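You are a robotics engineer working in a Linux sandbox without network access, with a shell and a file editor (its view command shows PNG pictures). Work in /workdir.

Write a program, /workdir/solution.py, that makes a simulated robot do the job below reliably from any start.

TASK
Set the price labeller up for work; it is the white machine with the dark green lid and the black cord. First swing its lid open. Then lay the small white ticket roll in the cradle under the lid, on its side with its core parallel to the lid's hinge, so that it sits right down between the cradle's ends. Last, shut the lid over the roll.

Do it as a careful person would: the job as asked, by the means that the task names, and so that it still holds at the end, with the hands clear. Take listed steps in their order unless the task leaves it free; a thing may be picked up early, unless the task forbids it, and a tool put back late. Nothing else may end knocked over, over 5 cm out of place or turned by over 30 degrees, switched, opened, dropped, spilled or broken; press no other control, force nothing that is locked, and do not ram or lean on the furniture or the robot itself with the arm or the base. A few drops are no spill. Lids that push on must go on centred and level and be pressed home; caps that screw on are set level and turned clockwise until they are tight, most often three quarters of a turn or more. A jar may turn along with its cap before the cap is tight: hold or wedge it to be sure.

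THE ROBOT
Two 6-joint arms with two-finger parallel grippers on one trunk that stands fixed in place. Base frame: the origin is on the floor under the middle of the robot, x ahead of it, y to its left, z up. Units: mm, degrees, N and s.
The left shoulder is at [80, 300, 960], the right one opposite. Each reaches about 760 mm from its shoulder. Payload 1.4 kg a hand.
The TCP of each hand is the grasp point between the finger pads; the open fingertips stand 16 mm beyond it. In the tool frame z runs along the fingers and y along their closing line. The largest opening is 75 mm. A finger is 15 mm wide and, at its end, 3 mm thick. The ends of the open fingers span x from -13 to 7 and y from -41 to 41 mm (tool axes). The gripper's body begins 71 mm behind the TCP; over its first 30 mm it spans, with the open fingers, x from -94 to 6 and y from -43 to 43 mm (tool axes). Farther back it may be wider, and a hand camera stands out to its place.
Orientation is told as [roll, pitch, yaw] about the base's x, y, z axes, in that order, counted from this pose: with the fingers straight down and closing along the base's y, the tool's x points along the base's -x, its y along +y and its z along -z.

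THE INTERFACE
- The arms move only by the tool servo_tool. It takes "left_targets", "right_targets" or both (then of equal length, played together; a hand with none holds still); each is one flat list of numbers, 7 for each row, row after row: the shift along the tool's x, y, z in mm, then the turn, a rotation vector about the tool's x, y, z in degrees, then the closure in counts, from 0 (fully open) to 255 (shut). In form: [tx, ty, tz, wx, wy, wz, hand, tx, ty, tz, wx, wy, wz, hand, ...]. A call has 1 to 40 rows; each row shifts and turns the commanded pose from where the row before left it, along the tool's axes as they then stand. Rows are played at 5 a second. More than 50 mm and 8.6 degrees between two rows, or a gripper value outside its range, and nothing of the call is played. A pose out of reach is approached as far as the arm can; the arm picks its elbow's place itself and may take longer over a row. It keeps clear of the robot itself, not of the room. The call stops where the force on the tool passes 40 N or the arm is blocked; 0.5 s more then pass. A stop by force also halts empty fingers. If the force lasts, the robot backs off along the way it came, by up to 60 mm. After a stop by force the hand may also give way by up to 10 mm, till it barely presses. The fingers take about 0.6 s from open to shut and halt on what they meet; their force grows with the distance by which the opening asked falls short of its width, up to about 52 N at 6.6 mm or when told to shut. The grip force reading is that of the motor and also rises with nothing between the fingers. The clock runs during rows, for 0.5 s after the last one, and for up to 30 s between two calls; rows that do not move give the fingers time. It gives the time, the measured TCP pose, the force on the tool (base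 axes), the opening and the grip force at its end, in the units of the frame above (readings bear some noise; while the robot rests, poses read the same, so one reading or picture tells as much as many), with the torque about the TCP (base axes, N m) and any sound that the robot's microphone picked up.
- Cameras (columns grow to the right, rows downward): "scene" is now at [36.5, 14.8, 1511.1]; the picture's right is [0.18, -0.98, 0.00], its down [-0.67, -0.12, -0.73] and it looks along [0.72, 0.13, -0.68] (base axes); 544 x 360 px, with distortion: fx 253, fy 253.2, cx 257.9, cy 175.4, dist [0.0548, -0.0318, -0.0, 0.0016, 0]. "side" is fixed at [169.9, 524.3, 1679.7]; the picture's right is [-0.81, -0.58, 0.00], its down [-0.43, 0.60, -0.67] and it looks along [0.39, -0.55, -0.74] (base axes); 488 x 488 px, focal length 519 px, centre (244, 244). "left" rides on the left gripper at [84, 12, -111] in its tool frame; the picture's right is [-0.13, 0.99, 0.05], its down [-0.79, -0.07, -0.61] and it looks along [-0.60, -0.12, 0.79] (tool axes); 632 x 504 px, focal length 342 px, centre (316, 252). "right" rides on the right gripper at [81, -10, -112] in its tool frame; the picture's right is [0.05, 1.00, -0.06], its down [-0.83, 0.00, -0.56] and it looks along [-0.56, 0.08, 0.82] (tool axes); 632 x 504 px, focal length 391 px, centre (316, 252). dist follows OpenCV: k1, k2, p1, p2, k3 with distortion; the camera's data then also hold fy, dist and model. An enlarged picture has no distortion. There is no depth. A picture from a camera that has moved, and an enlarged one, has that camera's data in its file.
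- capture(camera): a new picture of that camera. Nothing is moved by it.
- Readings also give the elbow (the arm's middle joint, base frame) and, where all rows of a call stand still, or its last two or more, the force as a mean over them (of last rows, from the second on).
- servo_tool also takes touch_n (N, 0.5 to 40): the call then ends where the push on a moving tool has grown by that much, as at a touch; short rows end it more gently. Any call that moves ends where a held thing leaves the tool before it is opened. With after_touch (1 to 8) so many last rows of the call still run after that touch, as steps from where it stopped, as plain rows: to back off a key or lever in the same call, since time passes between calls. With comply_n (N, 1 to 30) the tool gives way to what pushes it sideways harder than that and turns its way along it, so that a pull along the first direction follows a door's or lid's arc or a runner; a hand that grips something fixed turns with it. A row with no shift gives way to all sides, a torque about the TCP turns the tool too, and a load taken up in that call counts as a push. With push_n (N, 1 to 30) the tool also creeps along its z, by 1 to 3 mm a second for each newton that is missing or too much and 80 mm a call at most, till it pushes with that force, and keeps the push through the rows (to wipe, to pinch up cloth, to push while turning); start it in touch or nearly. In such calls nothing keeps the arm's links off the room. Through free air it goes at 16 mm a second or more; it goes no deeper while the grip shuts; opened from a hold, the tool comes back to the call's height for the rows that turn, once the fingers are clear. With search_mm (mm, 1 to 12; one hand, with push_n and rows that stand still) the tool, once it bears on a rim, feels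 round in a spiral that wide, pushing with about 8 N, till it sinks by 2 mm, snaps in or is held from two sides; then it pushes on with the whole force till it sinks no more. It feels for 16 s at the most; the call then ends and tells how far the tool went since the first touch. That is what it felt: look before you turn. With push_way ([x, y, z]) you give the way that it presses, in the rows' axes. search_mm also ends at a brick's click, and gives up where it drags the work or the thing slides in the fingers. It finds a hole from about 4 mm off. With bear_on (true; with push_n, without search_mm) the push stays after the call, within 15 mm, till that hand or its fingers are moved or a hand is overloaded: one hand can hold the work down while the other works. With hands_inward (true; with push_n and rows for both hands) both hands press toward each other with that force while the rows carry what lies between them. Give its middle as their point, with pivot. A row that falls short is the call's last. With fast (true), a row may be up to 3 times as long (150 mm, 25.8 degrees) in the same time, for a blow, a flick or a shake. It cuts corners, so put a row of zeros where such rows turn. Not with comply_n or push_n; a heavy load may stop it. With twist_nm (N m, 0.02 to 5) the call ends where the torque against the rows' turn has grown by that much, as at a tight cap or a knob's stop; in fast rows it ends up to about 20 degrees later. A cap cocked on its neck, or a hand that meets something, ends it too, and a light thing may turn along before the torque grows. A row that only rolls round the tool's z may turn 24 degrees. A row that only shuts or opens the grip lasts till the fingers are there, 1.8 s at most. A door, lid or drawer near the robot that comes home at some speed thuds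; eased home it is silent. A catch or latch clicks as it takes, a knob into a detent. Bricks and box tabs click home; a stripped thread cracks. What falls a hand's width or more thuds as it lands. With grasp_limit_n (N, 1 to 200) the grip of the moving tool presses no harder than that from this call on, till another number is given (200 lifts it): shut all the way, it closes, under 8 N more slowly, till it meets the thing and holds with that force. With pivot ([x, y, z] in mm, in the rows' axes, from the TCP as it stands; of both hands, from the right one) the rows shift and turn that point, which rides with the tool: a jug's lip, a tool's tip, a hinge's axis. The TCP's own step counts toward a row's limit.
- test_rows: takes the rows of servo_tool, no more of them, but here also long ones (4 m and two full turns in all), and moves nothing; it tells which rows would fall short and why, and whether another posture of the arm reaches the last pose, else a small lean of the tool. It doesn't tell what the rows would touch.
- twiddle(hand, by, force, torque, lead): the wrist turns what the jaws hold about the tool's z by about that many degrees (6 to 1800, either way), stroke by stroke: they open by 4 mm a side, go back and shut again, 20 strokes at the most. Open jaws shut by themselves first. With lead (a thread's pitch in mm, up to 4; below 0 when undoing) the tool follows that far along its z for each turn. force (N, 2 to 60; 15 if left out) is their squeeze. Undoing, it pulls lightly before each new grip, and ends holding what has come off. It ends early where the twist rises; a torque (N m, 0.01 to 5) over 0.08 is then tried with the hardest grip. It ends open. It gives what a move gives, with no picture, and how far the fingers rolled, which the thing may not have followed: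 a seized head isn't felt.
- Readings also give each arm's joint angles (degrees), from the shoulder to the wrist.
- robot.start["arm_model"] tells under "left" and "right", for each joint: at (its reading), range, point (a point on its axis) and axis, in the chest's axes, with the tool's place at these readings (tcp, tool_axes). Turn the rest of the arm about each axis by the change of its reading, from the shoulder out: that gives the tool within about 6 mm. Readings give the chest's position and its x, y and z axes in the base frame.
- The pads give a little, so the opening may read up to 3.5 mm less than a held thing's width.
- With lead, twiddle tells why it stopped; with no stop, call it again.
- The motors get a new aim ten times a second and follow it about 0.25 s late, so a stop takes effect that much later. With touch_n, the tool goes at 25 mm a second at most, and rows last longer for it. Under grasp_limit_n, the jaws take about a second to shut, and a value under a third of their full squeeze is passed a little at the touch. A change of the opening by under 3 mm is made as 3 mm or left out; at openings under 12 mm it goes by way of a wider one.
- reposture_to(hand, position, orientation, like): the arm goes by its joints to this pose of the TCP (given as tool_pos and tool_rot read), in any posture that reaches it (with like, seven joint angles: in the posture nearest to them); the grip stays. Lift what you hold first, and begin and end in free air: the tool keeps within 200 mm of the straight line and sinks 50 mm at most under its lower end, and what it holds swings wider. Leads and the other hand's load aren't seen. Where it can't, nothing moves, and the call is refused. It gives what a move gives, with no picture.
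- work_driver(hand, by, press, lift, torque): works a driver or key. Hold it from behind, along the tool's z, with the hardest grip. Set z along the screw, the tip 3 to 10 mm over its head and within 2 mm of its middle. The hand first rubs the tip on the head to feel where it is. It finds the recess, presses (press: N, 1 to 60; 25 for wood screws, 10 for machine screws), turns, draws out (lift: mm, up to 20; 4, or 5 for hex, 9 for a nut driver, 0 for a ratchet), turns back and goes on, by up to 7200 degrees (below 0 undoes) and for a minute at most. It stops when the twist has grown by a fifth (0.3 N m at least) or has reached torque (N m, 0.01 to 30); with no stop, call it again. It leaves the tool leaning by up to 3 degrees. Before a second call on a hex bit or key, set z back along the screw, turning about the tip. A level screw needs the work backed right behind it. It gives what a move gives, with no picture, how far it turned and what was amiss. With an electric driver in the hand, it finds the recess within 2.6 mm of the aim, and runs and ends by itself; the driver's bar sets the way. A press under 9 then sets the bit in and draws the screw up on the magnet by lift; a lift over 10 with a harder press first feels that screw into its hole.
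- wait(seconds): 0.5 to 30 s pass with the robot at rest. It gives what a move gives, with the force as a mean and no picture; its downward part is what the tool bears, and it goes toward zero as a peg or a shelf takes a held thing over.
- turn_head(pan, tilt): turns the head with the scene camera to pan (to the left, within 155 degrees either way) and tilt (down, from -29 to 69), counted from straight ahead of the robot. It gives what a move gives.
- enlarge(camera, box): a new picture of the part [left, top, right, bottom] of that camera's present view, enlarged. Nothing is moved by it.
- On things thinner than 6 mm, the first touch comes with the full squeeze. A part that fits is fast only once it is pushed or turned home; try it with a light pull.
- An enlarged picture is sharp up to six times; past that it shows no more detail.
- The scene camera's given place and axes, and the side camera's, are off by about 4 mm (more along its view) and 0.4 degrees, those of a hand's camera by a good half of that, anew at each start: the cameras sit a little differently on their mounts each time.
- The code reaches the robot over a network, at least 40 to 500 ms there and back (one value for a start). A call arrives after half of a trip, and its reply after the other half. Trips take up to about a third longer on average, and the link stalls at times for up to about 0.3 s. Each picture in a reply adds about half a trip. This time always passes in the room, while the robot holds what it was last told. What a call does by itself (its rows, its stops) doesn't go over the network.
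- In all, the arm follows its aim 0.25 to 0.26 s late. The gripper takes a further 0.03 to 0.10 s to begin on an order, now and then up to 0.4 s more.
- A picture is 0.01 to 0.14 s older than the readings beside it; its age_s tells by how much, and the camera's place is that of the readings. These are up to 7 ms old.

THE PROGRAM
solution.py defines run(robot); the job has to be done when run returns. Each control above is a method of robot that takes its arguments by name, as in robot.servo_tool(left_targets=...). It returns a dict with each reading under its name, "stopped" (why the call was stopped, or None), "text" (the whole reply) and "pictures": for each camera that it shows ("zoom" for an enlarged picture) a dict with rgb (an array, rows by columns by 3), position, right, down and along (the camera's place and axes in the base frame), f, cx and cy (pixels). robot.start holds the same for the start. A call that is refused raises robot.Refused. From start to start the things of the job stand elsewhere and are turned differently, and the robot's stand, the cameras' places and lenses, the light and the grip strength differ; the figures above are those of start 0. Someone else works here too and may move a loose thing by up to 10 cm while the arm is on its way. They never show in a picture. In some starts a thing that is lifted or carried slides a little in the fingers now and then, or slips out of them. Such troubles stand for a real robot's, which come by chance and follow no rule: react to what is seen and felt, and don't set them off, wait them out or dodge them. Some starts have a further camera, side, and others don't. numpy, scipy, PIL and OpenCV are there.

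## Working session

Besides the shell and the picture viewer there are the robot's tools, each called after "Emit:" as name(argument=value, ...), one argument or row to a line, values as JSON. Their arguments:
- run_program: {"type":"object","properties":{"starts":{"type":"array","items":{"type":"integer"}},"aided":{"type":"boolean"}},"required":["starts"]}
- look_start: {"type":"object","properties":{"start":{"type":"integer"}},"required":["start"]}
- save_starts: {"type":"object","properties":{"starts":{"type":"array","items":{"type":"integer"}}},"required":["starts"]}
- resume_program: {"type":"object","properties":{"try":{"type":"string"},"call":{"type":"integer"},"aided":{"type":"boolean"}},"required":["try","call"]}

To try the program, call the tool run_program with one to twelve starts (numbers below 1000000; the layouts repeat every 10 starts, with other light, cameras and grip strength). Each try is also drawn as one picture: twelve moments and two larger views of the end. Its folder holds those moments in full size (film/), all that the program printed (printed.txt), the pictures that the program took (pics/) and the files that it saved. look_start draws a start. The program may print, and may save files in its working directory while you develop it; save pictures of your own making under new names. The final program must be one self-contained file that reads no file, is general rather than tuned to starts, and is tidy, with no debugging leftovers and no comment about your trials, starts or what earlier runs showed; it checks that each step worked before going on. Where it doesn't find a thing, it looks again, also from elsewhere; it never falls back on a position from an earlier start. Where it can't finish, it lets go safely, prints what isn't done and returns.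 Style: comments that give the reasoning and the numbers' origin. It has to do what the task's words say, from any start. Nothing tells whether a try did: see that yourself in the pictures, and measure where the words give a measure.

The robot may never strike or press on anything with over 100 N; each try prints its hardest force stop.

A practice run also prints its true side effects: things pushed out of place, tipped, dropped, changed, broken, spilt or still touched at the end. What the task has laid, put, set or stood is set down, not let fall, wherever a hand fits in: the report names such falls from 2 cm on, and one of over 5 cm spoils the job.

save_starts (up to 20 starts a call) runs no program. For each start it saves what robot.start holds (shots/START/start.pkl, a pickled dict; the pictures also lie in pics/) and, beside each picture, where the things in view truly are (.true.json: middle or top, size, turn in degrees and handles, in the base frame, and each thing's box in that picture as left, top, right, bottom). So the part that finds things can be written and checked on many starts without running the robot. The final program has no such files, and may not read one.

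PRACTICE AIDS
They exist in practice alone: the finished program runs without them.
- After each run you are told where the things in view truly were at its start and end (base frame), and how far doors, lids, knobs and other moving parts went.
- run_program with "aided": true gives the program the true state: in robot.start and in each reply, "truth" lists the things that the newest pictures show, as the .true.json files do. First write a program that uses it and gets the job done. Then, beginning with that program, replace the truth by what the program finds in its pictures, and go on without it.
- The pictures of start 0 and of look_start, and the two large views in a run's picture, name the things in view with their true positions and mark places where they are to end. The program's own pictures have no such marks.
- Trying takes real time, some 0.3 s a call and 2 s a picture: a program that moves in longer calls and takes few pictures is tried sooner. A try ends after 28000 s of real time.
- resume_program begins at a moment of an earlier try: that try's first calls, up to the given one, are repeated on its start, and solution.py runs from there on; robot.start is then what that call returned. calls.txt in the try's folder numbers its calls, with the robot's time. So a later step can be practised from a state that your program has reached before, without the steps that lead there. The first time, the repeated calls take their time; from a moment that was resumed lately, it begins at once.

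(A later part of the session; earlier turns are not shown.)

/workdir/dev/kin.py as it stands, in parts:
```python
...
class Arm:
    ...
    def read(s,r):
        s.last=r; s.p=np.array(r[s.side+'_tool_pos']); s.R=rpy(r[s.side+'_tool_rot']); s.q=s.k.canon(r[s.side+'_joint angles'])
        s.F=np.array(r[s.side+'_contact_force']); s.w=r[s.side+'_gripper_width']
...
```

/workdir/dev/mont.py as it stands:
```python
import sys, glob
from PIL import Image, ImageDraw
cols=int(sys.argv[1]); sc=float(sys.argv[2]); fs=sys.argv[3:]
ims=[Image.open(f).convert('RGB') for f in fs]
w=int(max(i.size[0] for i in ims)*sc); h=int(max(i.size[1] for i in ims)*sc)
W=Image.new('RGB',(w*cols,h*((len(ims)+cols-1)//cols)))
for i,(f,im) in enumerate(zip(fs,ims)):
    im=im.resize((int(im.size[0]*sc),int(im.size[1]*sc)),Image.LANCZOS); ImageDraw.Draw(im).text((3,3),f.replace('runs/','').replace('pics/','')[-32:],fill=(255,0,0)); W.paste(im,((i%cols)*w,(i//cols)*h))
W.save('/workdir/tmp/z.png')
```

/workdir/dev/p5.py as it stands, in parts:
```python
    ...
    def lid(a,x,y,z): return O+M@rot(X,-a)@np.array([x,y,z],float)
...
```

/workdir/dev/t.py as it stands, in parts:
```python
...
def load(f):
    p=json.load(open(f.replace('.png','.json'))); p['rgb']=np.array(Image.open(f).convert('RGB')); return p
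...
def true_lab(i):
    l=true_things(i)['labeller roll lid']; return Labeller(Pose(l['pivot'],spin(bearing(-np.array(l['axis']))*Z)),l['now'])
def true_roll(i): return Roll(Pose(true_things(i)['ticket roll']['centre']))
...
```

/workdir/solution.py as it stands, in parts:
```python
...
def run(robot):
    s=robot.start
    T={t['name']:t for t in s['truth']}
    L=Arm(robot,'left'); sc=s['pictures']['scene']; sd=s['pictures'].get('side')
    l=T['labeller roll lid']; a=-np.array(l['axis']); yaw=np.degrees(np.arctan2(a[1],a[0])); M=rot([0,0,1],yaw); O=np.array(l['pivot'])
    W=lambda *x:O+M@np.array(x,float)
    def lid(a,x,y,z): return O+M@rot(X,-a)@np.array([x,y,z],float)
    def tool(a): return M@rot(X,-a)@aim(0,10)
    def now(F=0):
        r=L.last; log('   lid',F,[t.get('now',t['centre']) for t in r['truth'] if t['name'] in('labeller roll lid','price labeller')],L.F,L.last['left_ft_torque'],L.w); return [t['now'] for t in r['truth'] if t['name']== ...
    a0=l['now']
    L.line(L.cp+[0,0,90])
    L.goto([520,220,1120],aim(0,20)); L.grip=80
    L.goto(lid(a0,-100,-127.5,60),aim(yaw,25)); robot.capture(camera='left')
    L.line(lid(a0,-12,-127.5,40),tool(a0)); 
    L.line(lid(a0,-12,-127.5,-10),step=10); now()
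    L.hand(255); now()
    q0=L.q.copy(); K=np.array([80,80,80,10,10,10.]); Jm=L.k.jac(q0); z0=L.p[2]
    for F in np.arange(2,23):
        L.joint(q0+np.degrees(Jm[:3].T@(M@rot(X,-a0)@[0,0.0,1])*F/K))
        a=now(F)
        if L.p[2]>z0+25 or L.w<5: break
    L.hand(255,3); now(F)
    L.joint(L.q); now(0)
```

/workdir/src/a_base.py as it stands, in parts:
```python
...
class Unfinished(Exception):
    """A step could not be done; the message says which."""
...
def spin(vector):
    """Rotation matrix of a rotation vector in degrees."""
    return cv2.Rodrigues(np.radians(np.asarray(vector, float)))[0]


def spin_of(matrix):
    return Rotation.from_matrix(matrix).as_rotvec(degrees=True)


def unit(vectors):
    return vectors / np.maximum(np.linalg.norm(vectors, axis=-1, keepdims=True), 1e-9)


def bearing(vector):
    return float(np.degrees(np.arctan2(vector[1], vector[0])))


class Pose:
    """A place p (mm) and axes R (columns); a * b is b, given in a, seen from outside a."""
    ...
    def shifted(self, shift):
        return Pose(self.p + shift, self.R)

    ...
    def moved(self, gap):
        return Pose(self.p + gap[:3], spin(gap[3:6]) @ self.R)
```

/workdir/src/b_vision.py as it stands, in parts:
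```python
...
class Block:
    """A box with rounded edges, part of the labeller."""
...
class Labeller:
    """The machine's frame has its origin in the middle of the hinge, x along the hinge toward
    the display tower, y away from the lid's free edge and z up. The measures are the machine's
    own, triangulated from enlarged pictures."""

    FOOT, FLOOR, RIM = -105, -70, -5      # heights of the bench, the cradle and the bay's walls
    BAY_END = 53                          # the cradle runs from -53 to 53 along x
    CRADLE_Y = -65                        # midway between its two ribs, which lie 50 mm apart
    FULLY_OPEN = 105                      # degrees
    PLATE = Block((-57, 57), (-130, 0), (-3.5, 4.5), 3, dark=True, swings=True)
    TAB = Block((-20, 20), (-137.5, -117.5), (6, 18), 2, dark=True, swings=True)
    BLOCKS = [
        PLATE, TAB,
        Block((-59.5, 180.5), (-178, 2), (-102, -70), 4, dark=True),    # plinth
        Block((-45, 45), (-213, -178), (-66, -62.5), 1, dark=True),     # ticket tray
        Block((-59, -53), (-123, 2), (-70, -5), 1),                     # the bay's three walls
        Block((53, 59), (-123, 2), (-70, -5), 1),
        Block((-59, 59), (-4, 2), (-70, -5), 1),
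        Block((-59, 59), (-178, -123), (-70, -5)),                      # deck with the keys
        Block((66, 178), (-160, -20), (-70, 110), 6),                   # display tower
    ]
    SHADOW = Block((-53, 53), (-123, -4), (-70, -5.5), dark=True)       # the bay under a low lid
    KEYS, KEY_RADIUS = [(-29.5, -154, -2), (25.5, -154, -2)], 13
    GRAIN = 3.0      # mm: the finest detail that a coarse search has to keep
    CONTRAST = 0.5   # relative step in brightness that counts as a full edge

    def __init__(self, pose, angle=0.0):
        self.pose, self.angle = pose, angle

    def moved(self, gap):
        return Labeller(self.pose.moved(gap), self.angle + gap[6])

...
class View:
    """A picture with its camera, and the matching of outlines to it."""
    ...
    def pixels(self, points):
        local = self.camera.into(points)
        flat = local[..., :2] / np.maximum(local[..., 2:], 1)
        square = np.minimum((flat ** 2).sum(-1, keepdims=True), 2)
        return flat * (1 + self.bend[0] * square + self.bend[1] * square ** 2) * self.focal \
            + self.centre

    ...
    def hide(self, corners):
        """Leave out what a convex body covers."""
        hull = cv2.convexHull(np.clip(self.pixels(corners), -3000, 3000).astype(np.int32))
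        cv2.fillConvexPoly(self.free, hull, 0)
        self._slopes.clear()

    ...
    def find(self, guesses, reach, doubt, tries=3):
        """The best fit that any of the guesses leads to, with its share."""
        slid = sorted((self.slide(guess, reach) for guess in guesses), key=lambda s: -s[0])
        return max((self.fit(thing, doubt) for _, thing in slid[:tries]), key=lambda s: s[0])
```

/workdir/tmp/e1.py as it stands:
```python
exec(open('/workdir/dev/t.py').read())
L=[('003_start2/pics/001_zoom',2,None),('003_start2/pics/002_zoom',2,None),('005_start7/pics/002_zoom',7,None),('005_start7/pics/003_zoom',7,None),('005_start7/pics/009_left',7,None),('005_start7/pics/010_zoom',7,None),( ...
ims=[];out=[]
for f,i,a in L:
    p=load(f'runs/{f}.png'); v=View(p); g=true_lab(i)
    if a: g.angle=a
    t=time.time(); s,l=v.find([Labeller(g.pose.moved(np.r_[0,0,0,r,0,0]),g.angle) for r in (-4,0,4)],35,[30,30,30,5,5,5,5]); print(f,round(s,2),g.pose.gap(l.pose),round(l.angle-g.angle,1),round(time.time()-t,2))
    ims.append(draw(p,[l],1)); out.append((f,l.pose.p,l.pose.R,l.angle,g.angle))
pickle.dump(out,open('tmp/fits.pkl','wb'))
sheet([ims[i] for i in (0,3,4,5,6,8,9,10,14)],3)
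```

```bash
cd /workdir; python3 - <<'EOF'
s=open('src/b_vision.py').read()
a=s.index('    PLATE = Block('); b=s.index('    GRAIN = 3.0')
s=s[:a]+'''    PLATE = Block((-59, 59), (-127.5, 2), (-4.5, 4), 2, dark=True, swings=True)
    TAB = Block((-20, 20), (-136.7, -118.3), (6, 18), 2, dark=True, swings=True)
    BLOCKS = [
        PLATE, TAB,
        Block((-60, 180), (-176.5, 3), (-101.5, -70), 5, dark=True),    # plinth
        Block((-44, 44), (-212.5, -177), (-62, -60), 0.5, dark=True),   # ticket tray
        Block((-60, -53), (-123, 2.5), (-70, -5), 1),                   # the bay's three walls
        Block((53, 60), (-123, 2.5), (-70, -5), 1),
        Block((-60, 60), (-4.5, 2.5), (-70, -5), 1),
        Block((-60, 60), (-177, -123), (-70, -5)),                      # deck with the keys
        Block((66, 178), (-157, -19), (-70, 110), 6),                   # display tower
    ]
    SHADOW = Block((-53, 53), (-123, -4.5), (-70, -5.5), dark=True)     # the bay under a low lid
    KEYS, KEY_RADIUS = [(-30, -154, -1.5), (25, -154, -1.5)], 11.8
'''+s[b:]
open('src/b_vision.py','w').write(s)
EOF
python3 tmp/e1.py
```

```text
003_start2/pics/001_zoom 0.83 [11.  -4.   3.4  0.1 -0.1 -0.3] 0.2 0.11
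003_start2/pics/002_zoom 0.82 [-0.5 -3.1 -5.7 -0.4  0.1 -0.1] 0.0 0.12
005_start7/pics/002_zoom 0.74 [ 4.4  7.8 -7.2  0.1 -0.6  0.3] -0.3 0.12
005_start7/pics/003_zoom 0.81 [-1.5  3.3  3.   0.7  0.2  0.4] -0.6 0.12
005_start7/pics/009_left 0.79 [ 6.   4.6  5.3 -0.3  0.8 -0.2] -0.2 0.11
005_start7/pics/010_zoom 0.64 [ 0.6  5.6  4.8 -0.8  1.2 -0.2] -0.3 0.11
007_start8/pics/048_zoom 0.82 [ 1.2  0.3 -0.2  0.3  0.2  0.9] 1.1 0.11
007_start8/pics/049_zoom 0.79 [ 0.7  1.9 -1.2 -0.2  0.3  1.3] 0.0 0.12
007_start8/pics/044_left 0.77 [ 1.8 -4.6  6.7  1.9 -0.8  0.1] 0.6 0.11
007_start8/pics/039_zoom 0.8 [0.1 0.3 0.2 0.2 0.2 0.9] 0.8 0.11
006_start8/pics/038_left 0.84 [ 2.8  0.3  4.3  1.7 -1.  -1.9] 0.1 0.1
006_start8/pics/032_zoom 0.74 [-0.1  3.8  1.1  0.4 -0.4 -0.9] -0.0 0.11
006_start8/pics/035_zoom 0.73 [ 2.3  4.8 -0.8  0.2 -0.7 -1. ] -0.2 0.12
006_start8/pics/036_zoom 0.78 [ 0.3  5.4  0.3  0.  -0.3 -0.5] 0.1 0.12
008_start0/pics/005_left 0.75 [ 0.2 -4.6 15.6 -0.3 -2.6  1.1] -0.2 0.1
008_start17/pics/005_left 0.73 [-2.2  0.8  7.2  0.1 -1.5  0.2] 0.1 0.11
008_start18/pics/005_left 0.71 [-0.1  0.6 10.8  2.2 -0.6 -1. ] 0.1 0.11
008_start28/pics/005_left 0.66 [-2.1 -0.9 12.6  2.1 -0.7 -0.9] 0.1 0.11
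008_start3/pics/005_left 0.72 [  4.6   2.6 -13.6   0.9   2.6  -1.2] 0.1 0.11
008_start7/pics/005_left 0.71 [-3.7  5.4  7.2  0.1 -1.   0.5] 0.1 0.11
```

```bash
cd /workdir; cat > src/c_arm.py <<'EOF'


# ------------------------------------------------------------------ arms

AHEAD = np.array([-Z, Y, X]).T  # tool axes with the fingers along x and the camera underneath
TIP, FINGER_EDGE = 16, 7        # the fingers end at tool z = 16; their straight edge is at x = 7
WIDEST = 75


def pointing(heading, pitch, roll=0):
    """Tool axes for fingers that point along heading and pitch degrees below level."""
    return spin(heading * Z) @ spin(pitch * Y) @ spin(roll * X) @ AHEAD


class Arm:
    """One arm. Its joints are counted here as heading, three pitches, wrist yaw and roll, so
    that both arms share one model; the lengths are those of robot.start["arm_model"]."""

    UPPER, FORE, FORE_RISE, WRIST = 264, 245, 60, 74
    HAND = np.array([44, 0, 166.4])  # wrist centre to TCP, tool axes
    SPAN = 515.5                     # shoulder to wrist as far as the controller straightens it
    # N m per radian, from the force readings against each joint's lag behind its command.
    STIFFNESS = np.array([80, 80, 80, 10, 10, 10])

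    def __init__(self, robot, side):
        self.robot, self.side = robot, side
        self.mirror = 1 if side == "left" else -1
        self.base = np.array(robot.start["chest position"]) + (60, 300 * self.mirror, 0)
        self.error = np.zeros(6)  # true joint angles less the read ones, learnt by camera
        self.note(robot.start)
        self.opening = WIDEST
        self.command = self.reading
        self.goal = self.angles

    # ---- kinematics

    def forward(self, q):
        upper = spin(q[0] * Z) @ spin(q[1] * Y)
        fore = upper @ spin((q[2] - 90) * Y)
        wrist = fore @ spin(q[3] * Y)
        tool = wrist @ spin(q[4] * Z) @ spin(q[5] * X) @ AHEAD
        return Pose(self.base + spin(q[0] * Z) @ (20 * X) + upper @ (self.UPPER * Z)
                    + fore @ (self.FORE, 0, self.FORE_RISE) + wrist @ (self.WRIST * X)
                    + tool @ self.HAND, tool)

    def inverse(self, pose):
        """The elbow-up joint angles for a pose and the reach to spare in mm, below 0 if it is out
        of reach. A degree short of a wrist joint's end counts as 4 mm, its way at the fingers."""
        centre = pose.out(-self.HAND) - self.base
        heading = bearing(centre)
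        wrist = spin(-heading * Z) @ pose.R @ AHEAD.T
        pitch = np.arctan2(-wrist[2, 0], wrist[0, 0])
        yaw = np.degrees(np.arcsin(np.clip(wrist[1, 0], -1, 1)))
        roll = np.degrees(np.arctan2(-wrist[1, 2], wrist[1, 1]))
        out = np.hypot(centre[0], centre[1]) - 20 - self.WRIST * np.cos(pitch)
        up = centre[2] + self.WRIST * np.sin(pitch)
        a, b, span = self.UPPER, np.hypot(self.FORE, self.FORE_RISE), np.hypot(out, up)
        bend = np.arccos(np.clip((span ** 2 - a ** 2 - b ** 2) / (2 * a * b), -1, 1))
        shoulder = np.arctan2(out, up) - np.arctan2(b * np.sin(bend), a + b * np.cos(bend))
        elbow = bend + np.arctan2(self.FORE_RISE, self.FORE)
        q = np.r_[heading, np.degrees([shoulder, elbow, pitch - shoulder - elbow + np.pi / 2]),
                  yaw, roll]
        return q, min(self.SPAN - span, *(4 * ((88, 88, 118) - np.abs(q - self.error)[3:])))

    def spare(self, *poses):
        return min(self.inverse(pose)[1] for pose in poses)

    def lead(self, q, force, torque=np.zeros(3)):
        """How far the soft joints' commands must lie beyond q for the TCP to push with that force
        (N) and torque (N m): about 14 mm a newton when the arm is stretched."""
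        here = self.forward(q)
        rates = np.array([here.gap(self.forward(q + 0.01 * joint)) / 0.01 for joint in np.eye(6)])
        torques = np.degrees(rates[:, :3] / 1000) @ force + rates[:, 3:] @ torque
        return np.degrees(torques / self.STIFFNESS)

    # ---- readings

    def note(self, reply):
        self.reply = reply
        turn = Rotation.from_euler("xyz", reply[f"{self.side}_tool_rot"], degrees=True)
        self.reading = Pose(reply[f"{self.side}_tool_pos"], turn.as_matrix() @ pointing(0, 90))
        q, m = reply[f"{self.side}_joint angles"], self.mirror
        self.motors = np.array([-m * q[0], q[1], q[3], q[4], m * (q[5] - 90), -m * q[6]])
        self.width = reply[f"{self.side}_gripper_width"]

    @property
    def angles(self):
        return self.motors + self.error

    @property
    def pose(self):
        return self.forward(self.angles)

    def body(self):
        """Corners of the two fingers and the gripper's body in the tool frame, 3 mm oversize."""
        half = self.width / 2
        fingers = [[(x, side * (half + y), z)
                    for z, xs, ys in ((TIP + 3, (-16, 10), (-3, 7)), (-75, (-97, 10), (-3, 32)))
                    for x in xs for y in ys] for side in (-1, 1)]
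        rail = max(46, half + 30)
        return fingers + [list(itertools.product((-97, 10), (-rail, rail), (-101, -66)))]

    def view(self):
        """A picture from the hand's camera, placed by the corrected joints, less the fingers."""
        view = View(self.robot.capture(camera=self.side)["pictures"][self.side])
        view.camera = self.pose * self.reading.inverse() * view.camera
        for corners in self.body():
            view.hide(self.pose.out(corners))
        return view

    def calibrate(self, seen, true_axes):
        """Blame the wrist joints, which have most of the play, for a thing's being seen turned
        from its true axes. Gives the thing's pose as seen with the corrected joints."""
        tool = self.pose
        true_tool = true_axes @ seen.R.T @ tool.R
        wrist_centre = tool.out(-self.HAND)
        change = self.inverse(Pose(wrist_centre + true_tool @ self.HAND, true_tool))[0] \
            - self.inverse(tool)[0]
        self.error[3:] = np.clip(self.error[3:] + (change[1:4].sum(), *change[4:]), -8, 8)
        return self.pose * tool.inverse() * seen

    # ---- motion

    def play(self, waypoints, stride=35, **options):
        """Command the joints through the waypoints, at stride mm a row. False if stopped."""
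        poses, start = [], self.inverse(self.command)[0]
        for q in waypoints:
            end = q - self.error
            trail = [self.forward(start + (end - start) * t) for t in np.linspace(0, 1, 9)]
            gaps = 8 * np.array([a.gap(b) for a, b in zip(trail, trail[1:])])
            count = int(max(np.linalg.norm(gaps[:, :3], axis=1).max() / stride,
                            np.linalg.norm(gaps[:, 3:], axis=1).max() / min(7, stride / 3))) + 1
            poses += [self.forward(start + (end - start) * (k + 1) / count) for k in range(count)]
            start = end
        for first in range(0, len(poses), 40):
            rows = []
            for pose in poses[first:first + 40]:
                step = self.command.inverse() * pose
                rows += [*step.p, *spin_of(step.R), 255 * (1 - self.opening / WIDEST)]
                self.command = pose
            targets = {f"{self.side}_targets": [float(number) for number in rows]}
            self.note(self.robot.servo_tool(**targets, **options))
            # After a stop, or a row that fell short, the controller goes on from where it is.
            if self.reply["stopped"] or "approached as far" in self.reply["text"]:
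                self.command = self.reading
                return False
        return True

    def move(self, *poses, stride=35):
        solved = [self.inverse(pose) for pose in poses]
        if min(spare for _, spare in solved) < -3:
            raise Unfinished(f"the {self.side} arm can't reach where it has to")
        return self.play([q for q, _ in solved], stride)

    def settle(self, pose, within=2.0):
        """Friction leaves the tool up to a centimetre short: add what is missing to the command."""
        for _ in range(5):
            gap = self.pose.gap(pose)
            miss = np.linalg.norm(gap[:3])
            if miss < within or miss > 25:  # more than friction explains: something is in the way
                break
            aim = self.forward(self.inverse(self.command)[0] + self.error).moved(gap)
            q, spare = self.inverse(aim)
            if spare < 0:
                q = self.inverse(aim.shifted(spare * unit((aim.p - self.base) * (1, 1, 0))))[0]
            self.play([q])
        return np.linalg.norm(self.pose.p - pose.p)

    def grip(self, opening, **options):
        self.opening = opening
        self.play([self.inverse(self.command)[0] + self.error], **options)
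EOF
cat > tmp/e2.py <<'EOF'
exec(open('/workdir/dev/t.py').read())
class Rb: pass
def plan(arm,lab,hold,tmax):
    best=None
    for p in np.arange(8,42,1.):
        R=pointing(0,p); c=R@hold.p; ax=R@hold.R[:,2]; t=np.arcsin(abs(ax[2]))
        if np.degrees(t)>tmax+.01: continue
        ex=28.5*np.cos(t)+28*np.sin(t); ez=28.5*np.sin(t)+28*np.cos(t)
        for x in np.arange(-53+ex+5,53-ex-4,1.):
            tx=x-c[0]; zr=-5+7/np.cos(np.radians(p))-(tx+53)*np.tan(np.radians(p)); zf=-70+ez-c[2]; tz=max(zr,zf)
            if arm.spare(lab.pose*Pose([tx,-65,tz],R))<1: continue
            drop=tz+c[2]+42; free=tz-zf
            if best is None or drop+free<best[0]+best[1]: best=(round(drop,1),round(free,1),p,round(np.degrees(t)),round(x))
    return best
for i in range(10):
    r=Rb(); r.start=pickle.load(open(f'shots/{i}/start.pkl','rb')); L=Arm(r,'left'); R_=Arm(r,'right'); lab=true_lab(i)
    assert np.linalg.norm(L.pose.gap(L.reading))<1 and np.linalg.norm(R_.pose.gap(R_.reading))<1 and np.abs(R_.inverse(R_.pose)[0]-R_.angles).max()<.01
    out=[]
    for lam in (-12,0,10,20):
        Rh=spin(-lam*Y); hold=Pose(np.array([1,0,9])+Rh@[0,0,21.5],Rh)
        b=plan(L,lab,hold,30); rp=true_roll(i).pose.p
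        sp=max(L.spare(*[(Pose(rp+h*Z,pointing(a,90))*hold.inverse()) for h in (0,30)]) for a in range(-180,180,5))
        out.append(f'{lam}: {np.array(b)} pick {sp:.0f}')
    print(i,' | '.join(out))
    print('    tab',[[round(a.spare(lab.lid(an)*Pose([-14,-127.5,14],pointing(0,8)))) for an in (0,30,60,105)] for a in (L,R_)],'plate',[round(L.spare(lab.lid(an)*Pose([-50,-100,0],pointing(0,0,90)))) for an in (25,60,105)],'press',[round(a.spare(lab.lid(an)*Pose([-55,-110,14],pointing(0,10)))) for a in (L,R_) for an in (0,35)])
EOF
python3 tmp/e2.py
```

```text
0 -12: [18.2  7.7 18.  30.  10. ] pick 4 | 0: [11.2  1.1 28.  28.   8. ] pick -0 | 10: [14.1  6.7 28.  18.  11. ] pick 31 | 20: [17.  13.7 27.   7.  16. ] pick 47
    tab [[24, 33, 48, 51], [-11, -58, -110, -174]] plate [68, 77, 99] press [64, 75, 6, -51]
1 -12: [18.2  7.7 18.  30.  10. ] pick -24 | 0: [15.8  6.6 24.  24.   9. ] pick -53 | 10: [19.  12.9 24.  14.  11. ] pick 4 | 20: [22.2 20.8 23.   3.  16. ] pick 28
    tab [[17, 20, 31, 51], [-14, -64, -119, -185]] plate [62, 66, 81] press [55, 62, 0, -60]
2 -12: [22.7 12.6 16.  28.   2. ] pick -36 | 0: [26.9 19.8 17.  17.   0. ] pick -51 | 10: [30.9 27.3 18.   8.  -3. ] pick -8 | 20: [34.5 32.1 15.   5.   8. ] pick 16
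    tab [[-24, -9, 17, 53], [12, -29, -74, -128]] plate [17, 34, 71] press [15, 36, 34, -16]
3 -12: [18.2  7.7 18.  30.  10. ] pick 27 | 0: [13.9  4.5 25.  25.  11. ] pick 21 | 10: [17.5 11.1 25.  15.  12. ] pick 46 | 20: [20.7 18.8 24.   4.  16. ] pick 65
    tab [[27, 25, 27, 35], [-67, -118, -176, -245]] plate [74, 72, 73] press [65, 64, -55, -117]
4 -12: [18.2  7.7 18.  30.  10. ] pick 2 | 0: [17.2  8.6 22.  22.  12. ] pick -7 | 10: [21.  15.6 22.  12.  13. ] pick 27 | 20: [24.6 23.6 22.   2.  13. ] pick 45
    tab [[10, 15, 27, 50], [-90, -133, -183, -243]] plate [55, 61, 78] press [49, 57, -71, -124]
5 -12: [24.4 14.1 17.  29.  -6. ] pick -66 | 0: [28.6 21.8 16.  16.  -2. ] pick -50 | 10: [32.3 29.  17.   7.  -4. ] pick -29 | 20: [36.2 33.4 14.   6.   5. ] pick -7
    tab [[-30, -12, 16, 53], [-4, -42, -84, -135]] plate [10, 29, 71] press [9, 33, 20, -26]
6 -12: [18.2  7.7 18.  30.  10. ] pick 15 | 0: [17.6  9.  22.  22.  11. ] pick 16 | 10: [21.  15.6 22.  12.  13. ] pick 42 | 20: [25.2 23.8 23.   3.   9. ] pick 55
    tab [[1, 15, 37, 52], [-67, -104, -148, -202]] plate [43, 58, 91] press [41, 60, -43, -89]
7 -12: [18.2  7.7 18.  30.  10. ] pick 27 | 0: [14.   4.3 26.  26.   8. ] pick 22 | 10: [17.1 10.6 25.  15.  13. ] pick 47 | 20: [20.3 18.4 24.   4.  17. ] pick 60
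    tab [[25, 26, 31, 44], [-145, -189, -240, -302]] plate [72, 73, 79] press [64, 66, -127, -180]
8 -12: [18.2  7.7 18.  30.  10. ] pick 26 | 0: [10.1  0.  28.  28.  10. ] pick 23 | 10: [ 8.6  0.  32.  22.  11. ] pick 49 | 20: [11.1  5.8 32.  12.  14. ] pick 62
    tab [[47, 49, 56, 50], [-107, -152, -204, -269]] plate [93, 96, 104] press [86, 90, -90, -145]
9 -12: [25.6 15.5 16.  28.  -8. ] pick -31 | 0: [ 30.1  22.6  18.   18.  -12. ] pick -50 | 10: [33.5 30.2 17.   7.  -8. ] pick 0 | 20: [37.6 34.3 13.   7.   4. ] pick 21
    tab [[-25, -16, 0, 28], [-2, -47, -98, -159]] plate [18, 28, 52] press [14, 27, 16, -39]
```

```bash
cd /workdir; cat > dev/hooks.py <<'EOF'


# ---- DEV HOOKS
np.set_printoptions(precision=1, suppress=True, linewidth=250)
def log(*a):
    with open('log.txt','a') as f: print(*a,file=f)
def tr(r):
    o=[]
    for t in r.get('truth',[]):
        if t['name']=='labeller roll lid': o.append(f"lid {t['now']} @{[int(x) for x in t['pivot']]}")
        if t['name']=='price labeller': o.append(f"lab {[int(x) for x in t['centre']]} {t['yaw']} t{t['tilt']}")
        if t['name']=='ticket roll': o.append(f"roll {[int(x) for x in t['centre']]} t{t['tilt']}")
    return ' '.join(o)
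_play=Arm.play
def play(s,w,*a,**k):
    import sys
    ok=_play(s,w,*a,**k); r=s.reply
    f=sys._getframe(1); names=[]
    while f and len(names)<2: names.append(f.f_code.co_name); f=f.f_back
    extra=[l for l in r['text'].split('\n') if not l.startswith(('left_','right_','chest','head','clock','left joints','right joints','stops so'))]
    log(s.side[0],r['clock'],'<'.join(names),'at',s.pose.p,'lag',s.reading.p-s.command.p,'F',np.array(r[s.side+'_contact_force']),'w',s.width,tr(r),*extra)
    return ok
Arm.play=play
EOF
cat > dev/p6.py <<'EOF'
def run(robot):
    T={t['name']:t for t in robot.start['truth']}; l=T['labeller roll lid']
    lab=Labeller(Pose(l['pivot'],spin(bearing(-np.array(l['axis']))*Z)),l['now'])
    L=Arm(robot,'left'); R=Arm(robot,'right')
    for A in (L,R):
      for P in (Pose([830,300*A.mirror,1000],pointing(0,15)),Pose([560,300*A.mirror,1500],pointing(0,-10))):
        mid=Pose([550,300*A.mirror,1100],pointing(0,15)); a=A.command.inverse()*mid; b=mid.inverse()*P
        log(A.spare(P),robot.test_rows(**{A.side+'_targets':[float(x) for x in [*a.p,*spin_of(a.R),0,*b.p,*spin_of(b.R),0]]})['text'])
    for A in (L,R): A.move(Pose(A.pose.p+70*Z,pointing(0,85)),Pose([450,330*A.mirror,1080],pointing(0,40)))
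    L.move(lab.pose*Pose([-170,60,90],pointing(-25,40))); robot.capture(camera='left')
    R.opening=40
    hold=Pose([-36,-198,-61],pointing(20,18,90))
    R.move(lab.pose*hold.shifted([-90,-30,50]))
    v=R.view(); s,seen=v.find([lab],35,[20,20,20,4,4,4,3]); log(s,lab.pose.gap(seen.pose)); P=R.calibrate(seen.pose,lab.pose.R); log(R.error,lab.pose.gap(P))
    pre=P*hold*Pose(-45*Z); R.move(pre); R.settle(pre); R.move(P*hold,stride=15); R.settle(P*hold); R.view()
    def zoom():
        v=View(robot.start['pictures']['scene']); u=v.pixels(lab.pose.out([-50,-120,-30])); robot.enlarge(camera='scene',box=[int(x) for x in (*(u-[90,60]),*(u+[90,60]))])
    R.grip(0); zoom()
    for t in (0.33,.66,1,1.33,1.66,2):
        R.move((P*hold).moved(t*np.array([-25,25,0,0,0,-6])),stride=10)
    zoom(); R.play([R.angles]); R.grip(40); zoom()
EOF
cat src/[a-c]_*.py dev/hooks.py dev/p6.py > solution.py
```

```text
(no output)
```

Emit:
run_program(
  starts=[9],
  aided=true,
)

```text
start 9: the program ran to its end; ended at 29 s after 32 calls; force stops 0; side effects: labeller is still touched; picture: runs/009_start9/film.png
truly, at the start (base frame, mm): labeller roll lid middle [773.0, 14.0, 967.0], turned to -0.0 degrees (shut 0.0, open 105.0); ticket roll middle [487.0, 0.0, 890.0], turned 66.0 degrees; delivery note middle [616.0, -200.0, 862.0], turned -97.0 degrees; right bench drawer middle [484.0, 87.0, 742.0], slid to 0.0 (shut 0.0, open 330.0); ink pad middle [779.0, -255.0, 870.0], turned -95.0 degrees; print key middle [734.0, -69.0, 963.0], slid to -0.0 (shut 0.0, open 2.0)
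truly, at the end (base frame, mm): labeller roll lid middle [763.0, 47.0, 967.0], turned to -0.0 degrees (shut 0.0, open 105.0); ticket roll middle [487.0, 0.0, 890.0], turned 66.0 degrees; print key middle [707.0, -26.0, 963.0], slid to -0.0 (shut 0.0, open 2.0); clear key middle [759.0, -43.0, 963.0], slid to -0.0 (shut 0.0, open 2.0); price labeller middle [808.0, -8.0, 969.0], turned -18.0 degrees; delivery note middle [616.0, -200.0, 862.0], turned -97.0 degrees; ink pad middle [779.0, -255.0, 870.0], turned -95.0 degrees; right bench drawer middle [484.0, 87.0, 742.0], slid to 0.0 (shut 0.0, open 330.0); surface spray middle [927.0, -307.0, 996.0], turned -57.0 degrees; surface spray trigger middle [907.0, -277.0, 1087.0], turned to -0.0 degrees (shut 0.0, open 20.0); price labeller cord middle [1016.0, 96.0, 900.0]; price labeller plug middle [1075.0, 119.0, 1031.0], turned -97.0 degrees
truly, parts that move: labeller roll lid turns from 0 (shut) to 105 (open) degrees: -0 at the start, -0 to -0 on the way, -0 at the end; right bench drawer slides from 0 (shut) to 330 (open) mm: 0 at the start, 0 to 0 on the way, 0 at the end; print key slides from 0 (shut) to 2 (open) mm: -0 at the start, -0 to -0 on the way, -0 at the end; clear key slides from 0 (shut) to 2 (open) mm: -0 at the start, -0 to -0 on the way, -0 at the end; surface spray trigger turns from 0 (shut) to 20 (open) degrees: -0 at the start, -0 to -0 on the way, -0 at the end
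```

```bash
cd /workdir; d=$(ls -d runs/*|tail -1); cat $d/log.txt | cut -c1-250; python3 dev/mont.py 3 0.8 $(ls $d/pics/*.png | grep -v 000_|tail -6)
```

```text
-32.91900739465575 left hand would fall short: row 2 (row 2: the arm is stretched; short by 39.0 mm and 0.0 degrees; no clear posture reaches the last pose from here)
-75.03757812469769 left hand would fall short: row 2 (row 2: the arm is stretched; short by 117.0 mm and 8.0 degrees; no clear posture reaches the last pose from here)
-32.91900739465575 right hand would fall short: row 2 (row 2: the arm is stretched; short by 40.0 mm and 0.0 degrees; no clear posture reaches the last pose from here)
-75.03757812469769 right hand would fall short: row 2 (row 2: the arm is stretched; short by 115.0 mm and 7.0 degrees; no clear posture reaches the last pose from here)
l 2.9 move<run at [ 451.2  328.3 1078.8] lag [ 0.8 -2.1 -1.3] F [ 0.6 -1.6  0.7] w 75.0 lid -0.0 @[781, 81, 966] roll [487, 0, 890] t0
r 5.3 move<run at [ 453.  -326.8 1078.1] lag [ 2.7  2.8 -2.1] F [ 1.4 -0.4  1.3] w 75.0 lid -0.0 @[781, 81, 966] roll [487, 0, 890] t0
l 7.6 move<run at [ 619.3  164.2 1064.1] lag [-0.3  3.4  7.9] F [ 4.9 -0.7  3.7] w 75.0 lid -0.0 @[781, 81, 966] roll [487, 0, 890] t0 lab [829, -31, 969] -7.0 t0
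r 11.0 move<run at [ 630.5 -130.4  964. ] lag [ 1.5 -0.2  8. ] F [0.6 0.3 1.8] w 40.0 lid -0.0 @[781, 81, 966] roll [487, 0, 890] t0 lab [829, -31, 969] -7.0 t0
0.583756345177665 [-6.6  6.6  5.8  0.3  1.1  4.2]
[ 0.   0.   0.  -1.  -4.2  0.8] [ 15.5 -15.5  11.5  -0.    0.    0. ]
r 12.1 move<run at [ 693.8 -138.1  936.6] lag [-1.5 -1.6  6.6] F [-9.1 -1.2  0.7] w 40.0 lid -0.0 @[781, 81, 966] roll [487, 0, 890] t0 lab [829, -31, 969] -7.0 t0
r 12.9 settle<run at [ 694.9 -137.   928.3] lag [-1.9 -1.9  4. ] F [-7.5 -1.6  1.8] w 40.0 lid -0.0 @[781, 81, 966] roll [487, 0, 890] t0 lab [829, -31, 969] -7.0 t0
r 13.7 settle<run at [ 695.3 -136.7  928.7] lag [-2.  -2.8  1.8] F [-8.6 -1.7  0.3] w 40.0 lid -0.0 @[781, 81, 966] roll [487, 0, 890] t0 lab [829, -31, 969] -7.0 t0
r 15.2 move<run at [ 736.3 -127.7  923.4] lag [-0.9 -1.2  6.6] F [-5.9 -1.5  2.4] w 40.0 lid -0.0 @[781, 81, 966] roll [487, 0, 890] t0 lab [829, -31, 969] -7.0 t0
r 16.0 settle<run at [ 738.  -127.1  913.1] lag [ 0.  -1.6  3.5] F [-7.2 -2.1  1.9] w 40.0 lid -0.0 @[781, 81, 966] roll [487, 0, 890] t0 lab [829, -31, 969] -7.0 t0
r 16.8 settle<run at [ 737.8 -125.9  914.3] lag [ 1.2 -1.   0.4] F [-1.5 -1.7  0.2] w 40.0 lid -0.0 @[781, 81, 966] roll [487, 0, 890] t0 lab [829, -31, 969] -7.0 t0
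r 17.6 settle<run at [ 737.5 -126.   913.5] lag [ 1.8 -0.7 -2. ] F [ 4.7  0.6 -0.2] w 40.0 lid -0.0 @[781, 81, 966] roll [487, 0, 890] t0 lab [829, -31, 969] -7.0 t0
r 18.4 settle<run at [ 737.6 -127.2  913.1] lag [ 2.4 -0.  -4.9] F [ 5.2  0.5 -1.8] w 40.0 lid -0.0 @[781, 81, 966] roll [487, 0, 890] t0 lab [829, -31, 969] -7.0 t0
r 19.2 settle<run at [ 735.2 -126.7  910.5] lag [ 1.  -0.4 -9.8] F [ 6.3  0.7 -3.1] w 40.0 lid -0.0 @[781, 81, 966] roll [487, 0, 890] t0 lab [829, -31, 969] -7.0 t0
r 20.3 grip<run at [ 743.8 -130.8  940.7] lag [ 9.9 -4.3 18.6] F [ 4.  -1.1 -4.4] w 6.0 lid -0.0 @[798, 77, 990] roll [487, 0, 890] t0 lab [846, -34, 984] -6.0 t8
r 21.4 move<run at [ 740.7 -125.6  943.4] lag [12.4 -6.7 26.5] F [ 5.5 -1.4 -2.5] w 5.3 lid -0.0 @[801, 80, 993] roll [487, 0, 890] t0 lab [847, -32, 985] -7.0 t9
r 22.4 move<run at [ 733.  -115.7  943.8] lag [12.6 -4.8 26.7] F [ 8.7  1.1 -3.8] w 5.1 lid -0.0 @[802, 87, 992] roll [487, 0, 890] t0 lab [843, -27, 985] -10.0 t9
r 23.4 move<run at [ 726.5 -106.8  943.9] lag [14.7 -4.5 26.5] F [ 8.9  1.7 -4. ] w 5.1 lid -0.0 @[804, 93, 992] roll [487, 0, 890] t0 lab [840, -23, 985] -12.0 t9
r 24.5 move<run at [717.7 -97.7 943.3] lag [14.4 -3.5 26.6] F [19.5  5.2 -7.3] w 5.1 lid -0.0 @[804, 98, 991] roll [487, 0, 890] t0 lab [834, -19, 984] -15.0 t9
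r 25.5 move<run at [710.4 -90.  942.7] lag [15.9 -5.  26.3] F [13.2  3.6 -5.6] w 5.1 lid -0.0 @[803, 102, 991] roll [487, 0, 890] t0 lab [830, -16, 985] -17.0 t9
r 26.5 move<run at [703.3 -82.9 944.1] lag [16.8 -5.7 27.1] F [11.7  3.4 -4.3] w 5.1 lid -0.0 @[803, 106, 992] roll [487, 0, 890] t0 lab [825, -13, 985] -19.0 t9
r 27.7 run<<module> at [704.2 -84.2 944.6] lag [ 0.8 -1.7  0.7] F [-1.5 -0.1 -0.1] w 4.6 lid -0.0 @[803, 106, 993] roll [487, 0, 890] t0 lab [826, -14, 985] -19.0 t9
r 28.7 grip<run at [701.  -84.3 927. ] lag [ -2.5  -1.9 -16.9] F [-1.  -1.3 -0.6] w 39.8 lid -0.0 @[784, 111, 966] roll [487, 0, 890] t0 lab [808, -8, 969] -18.0 t0
```

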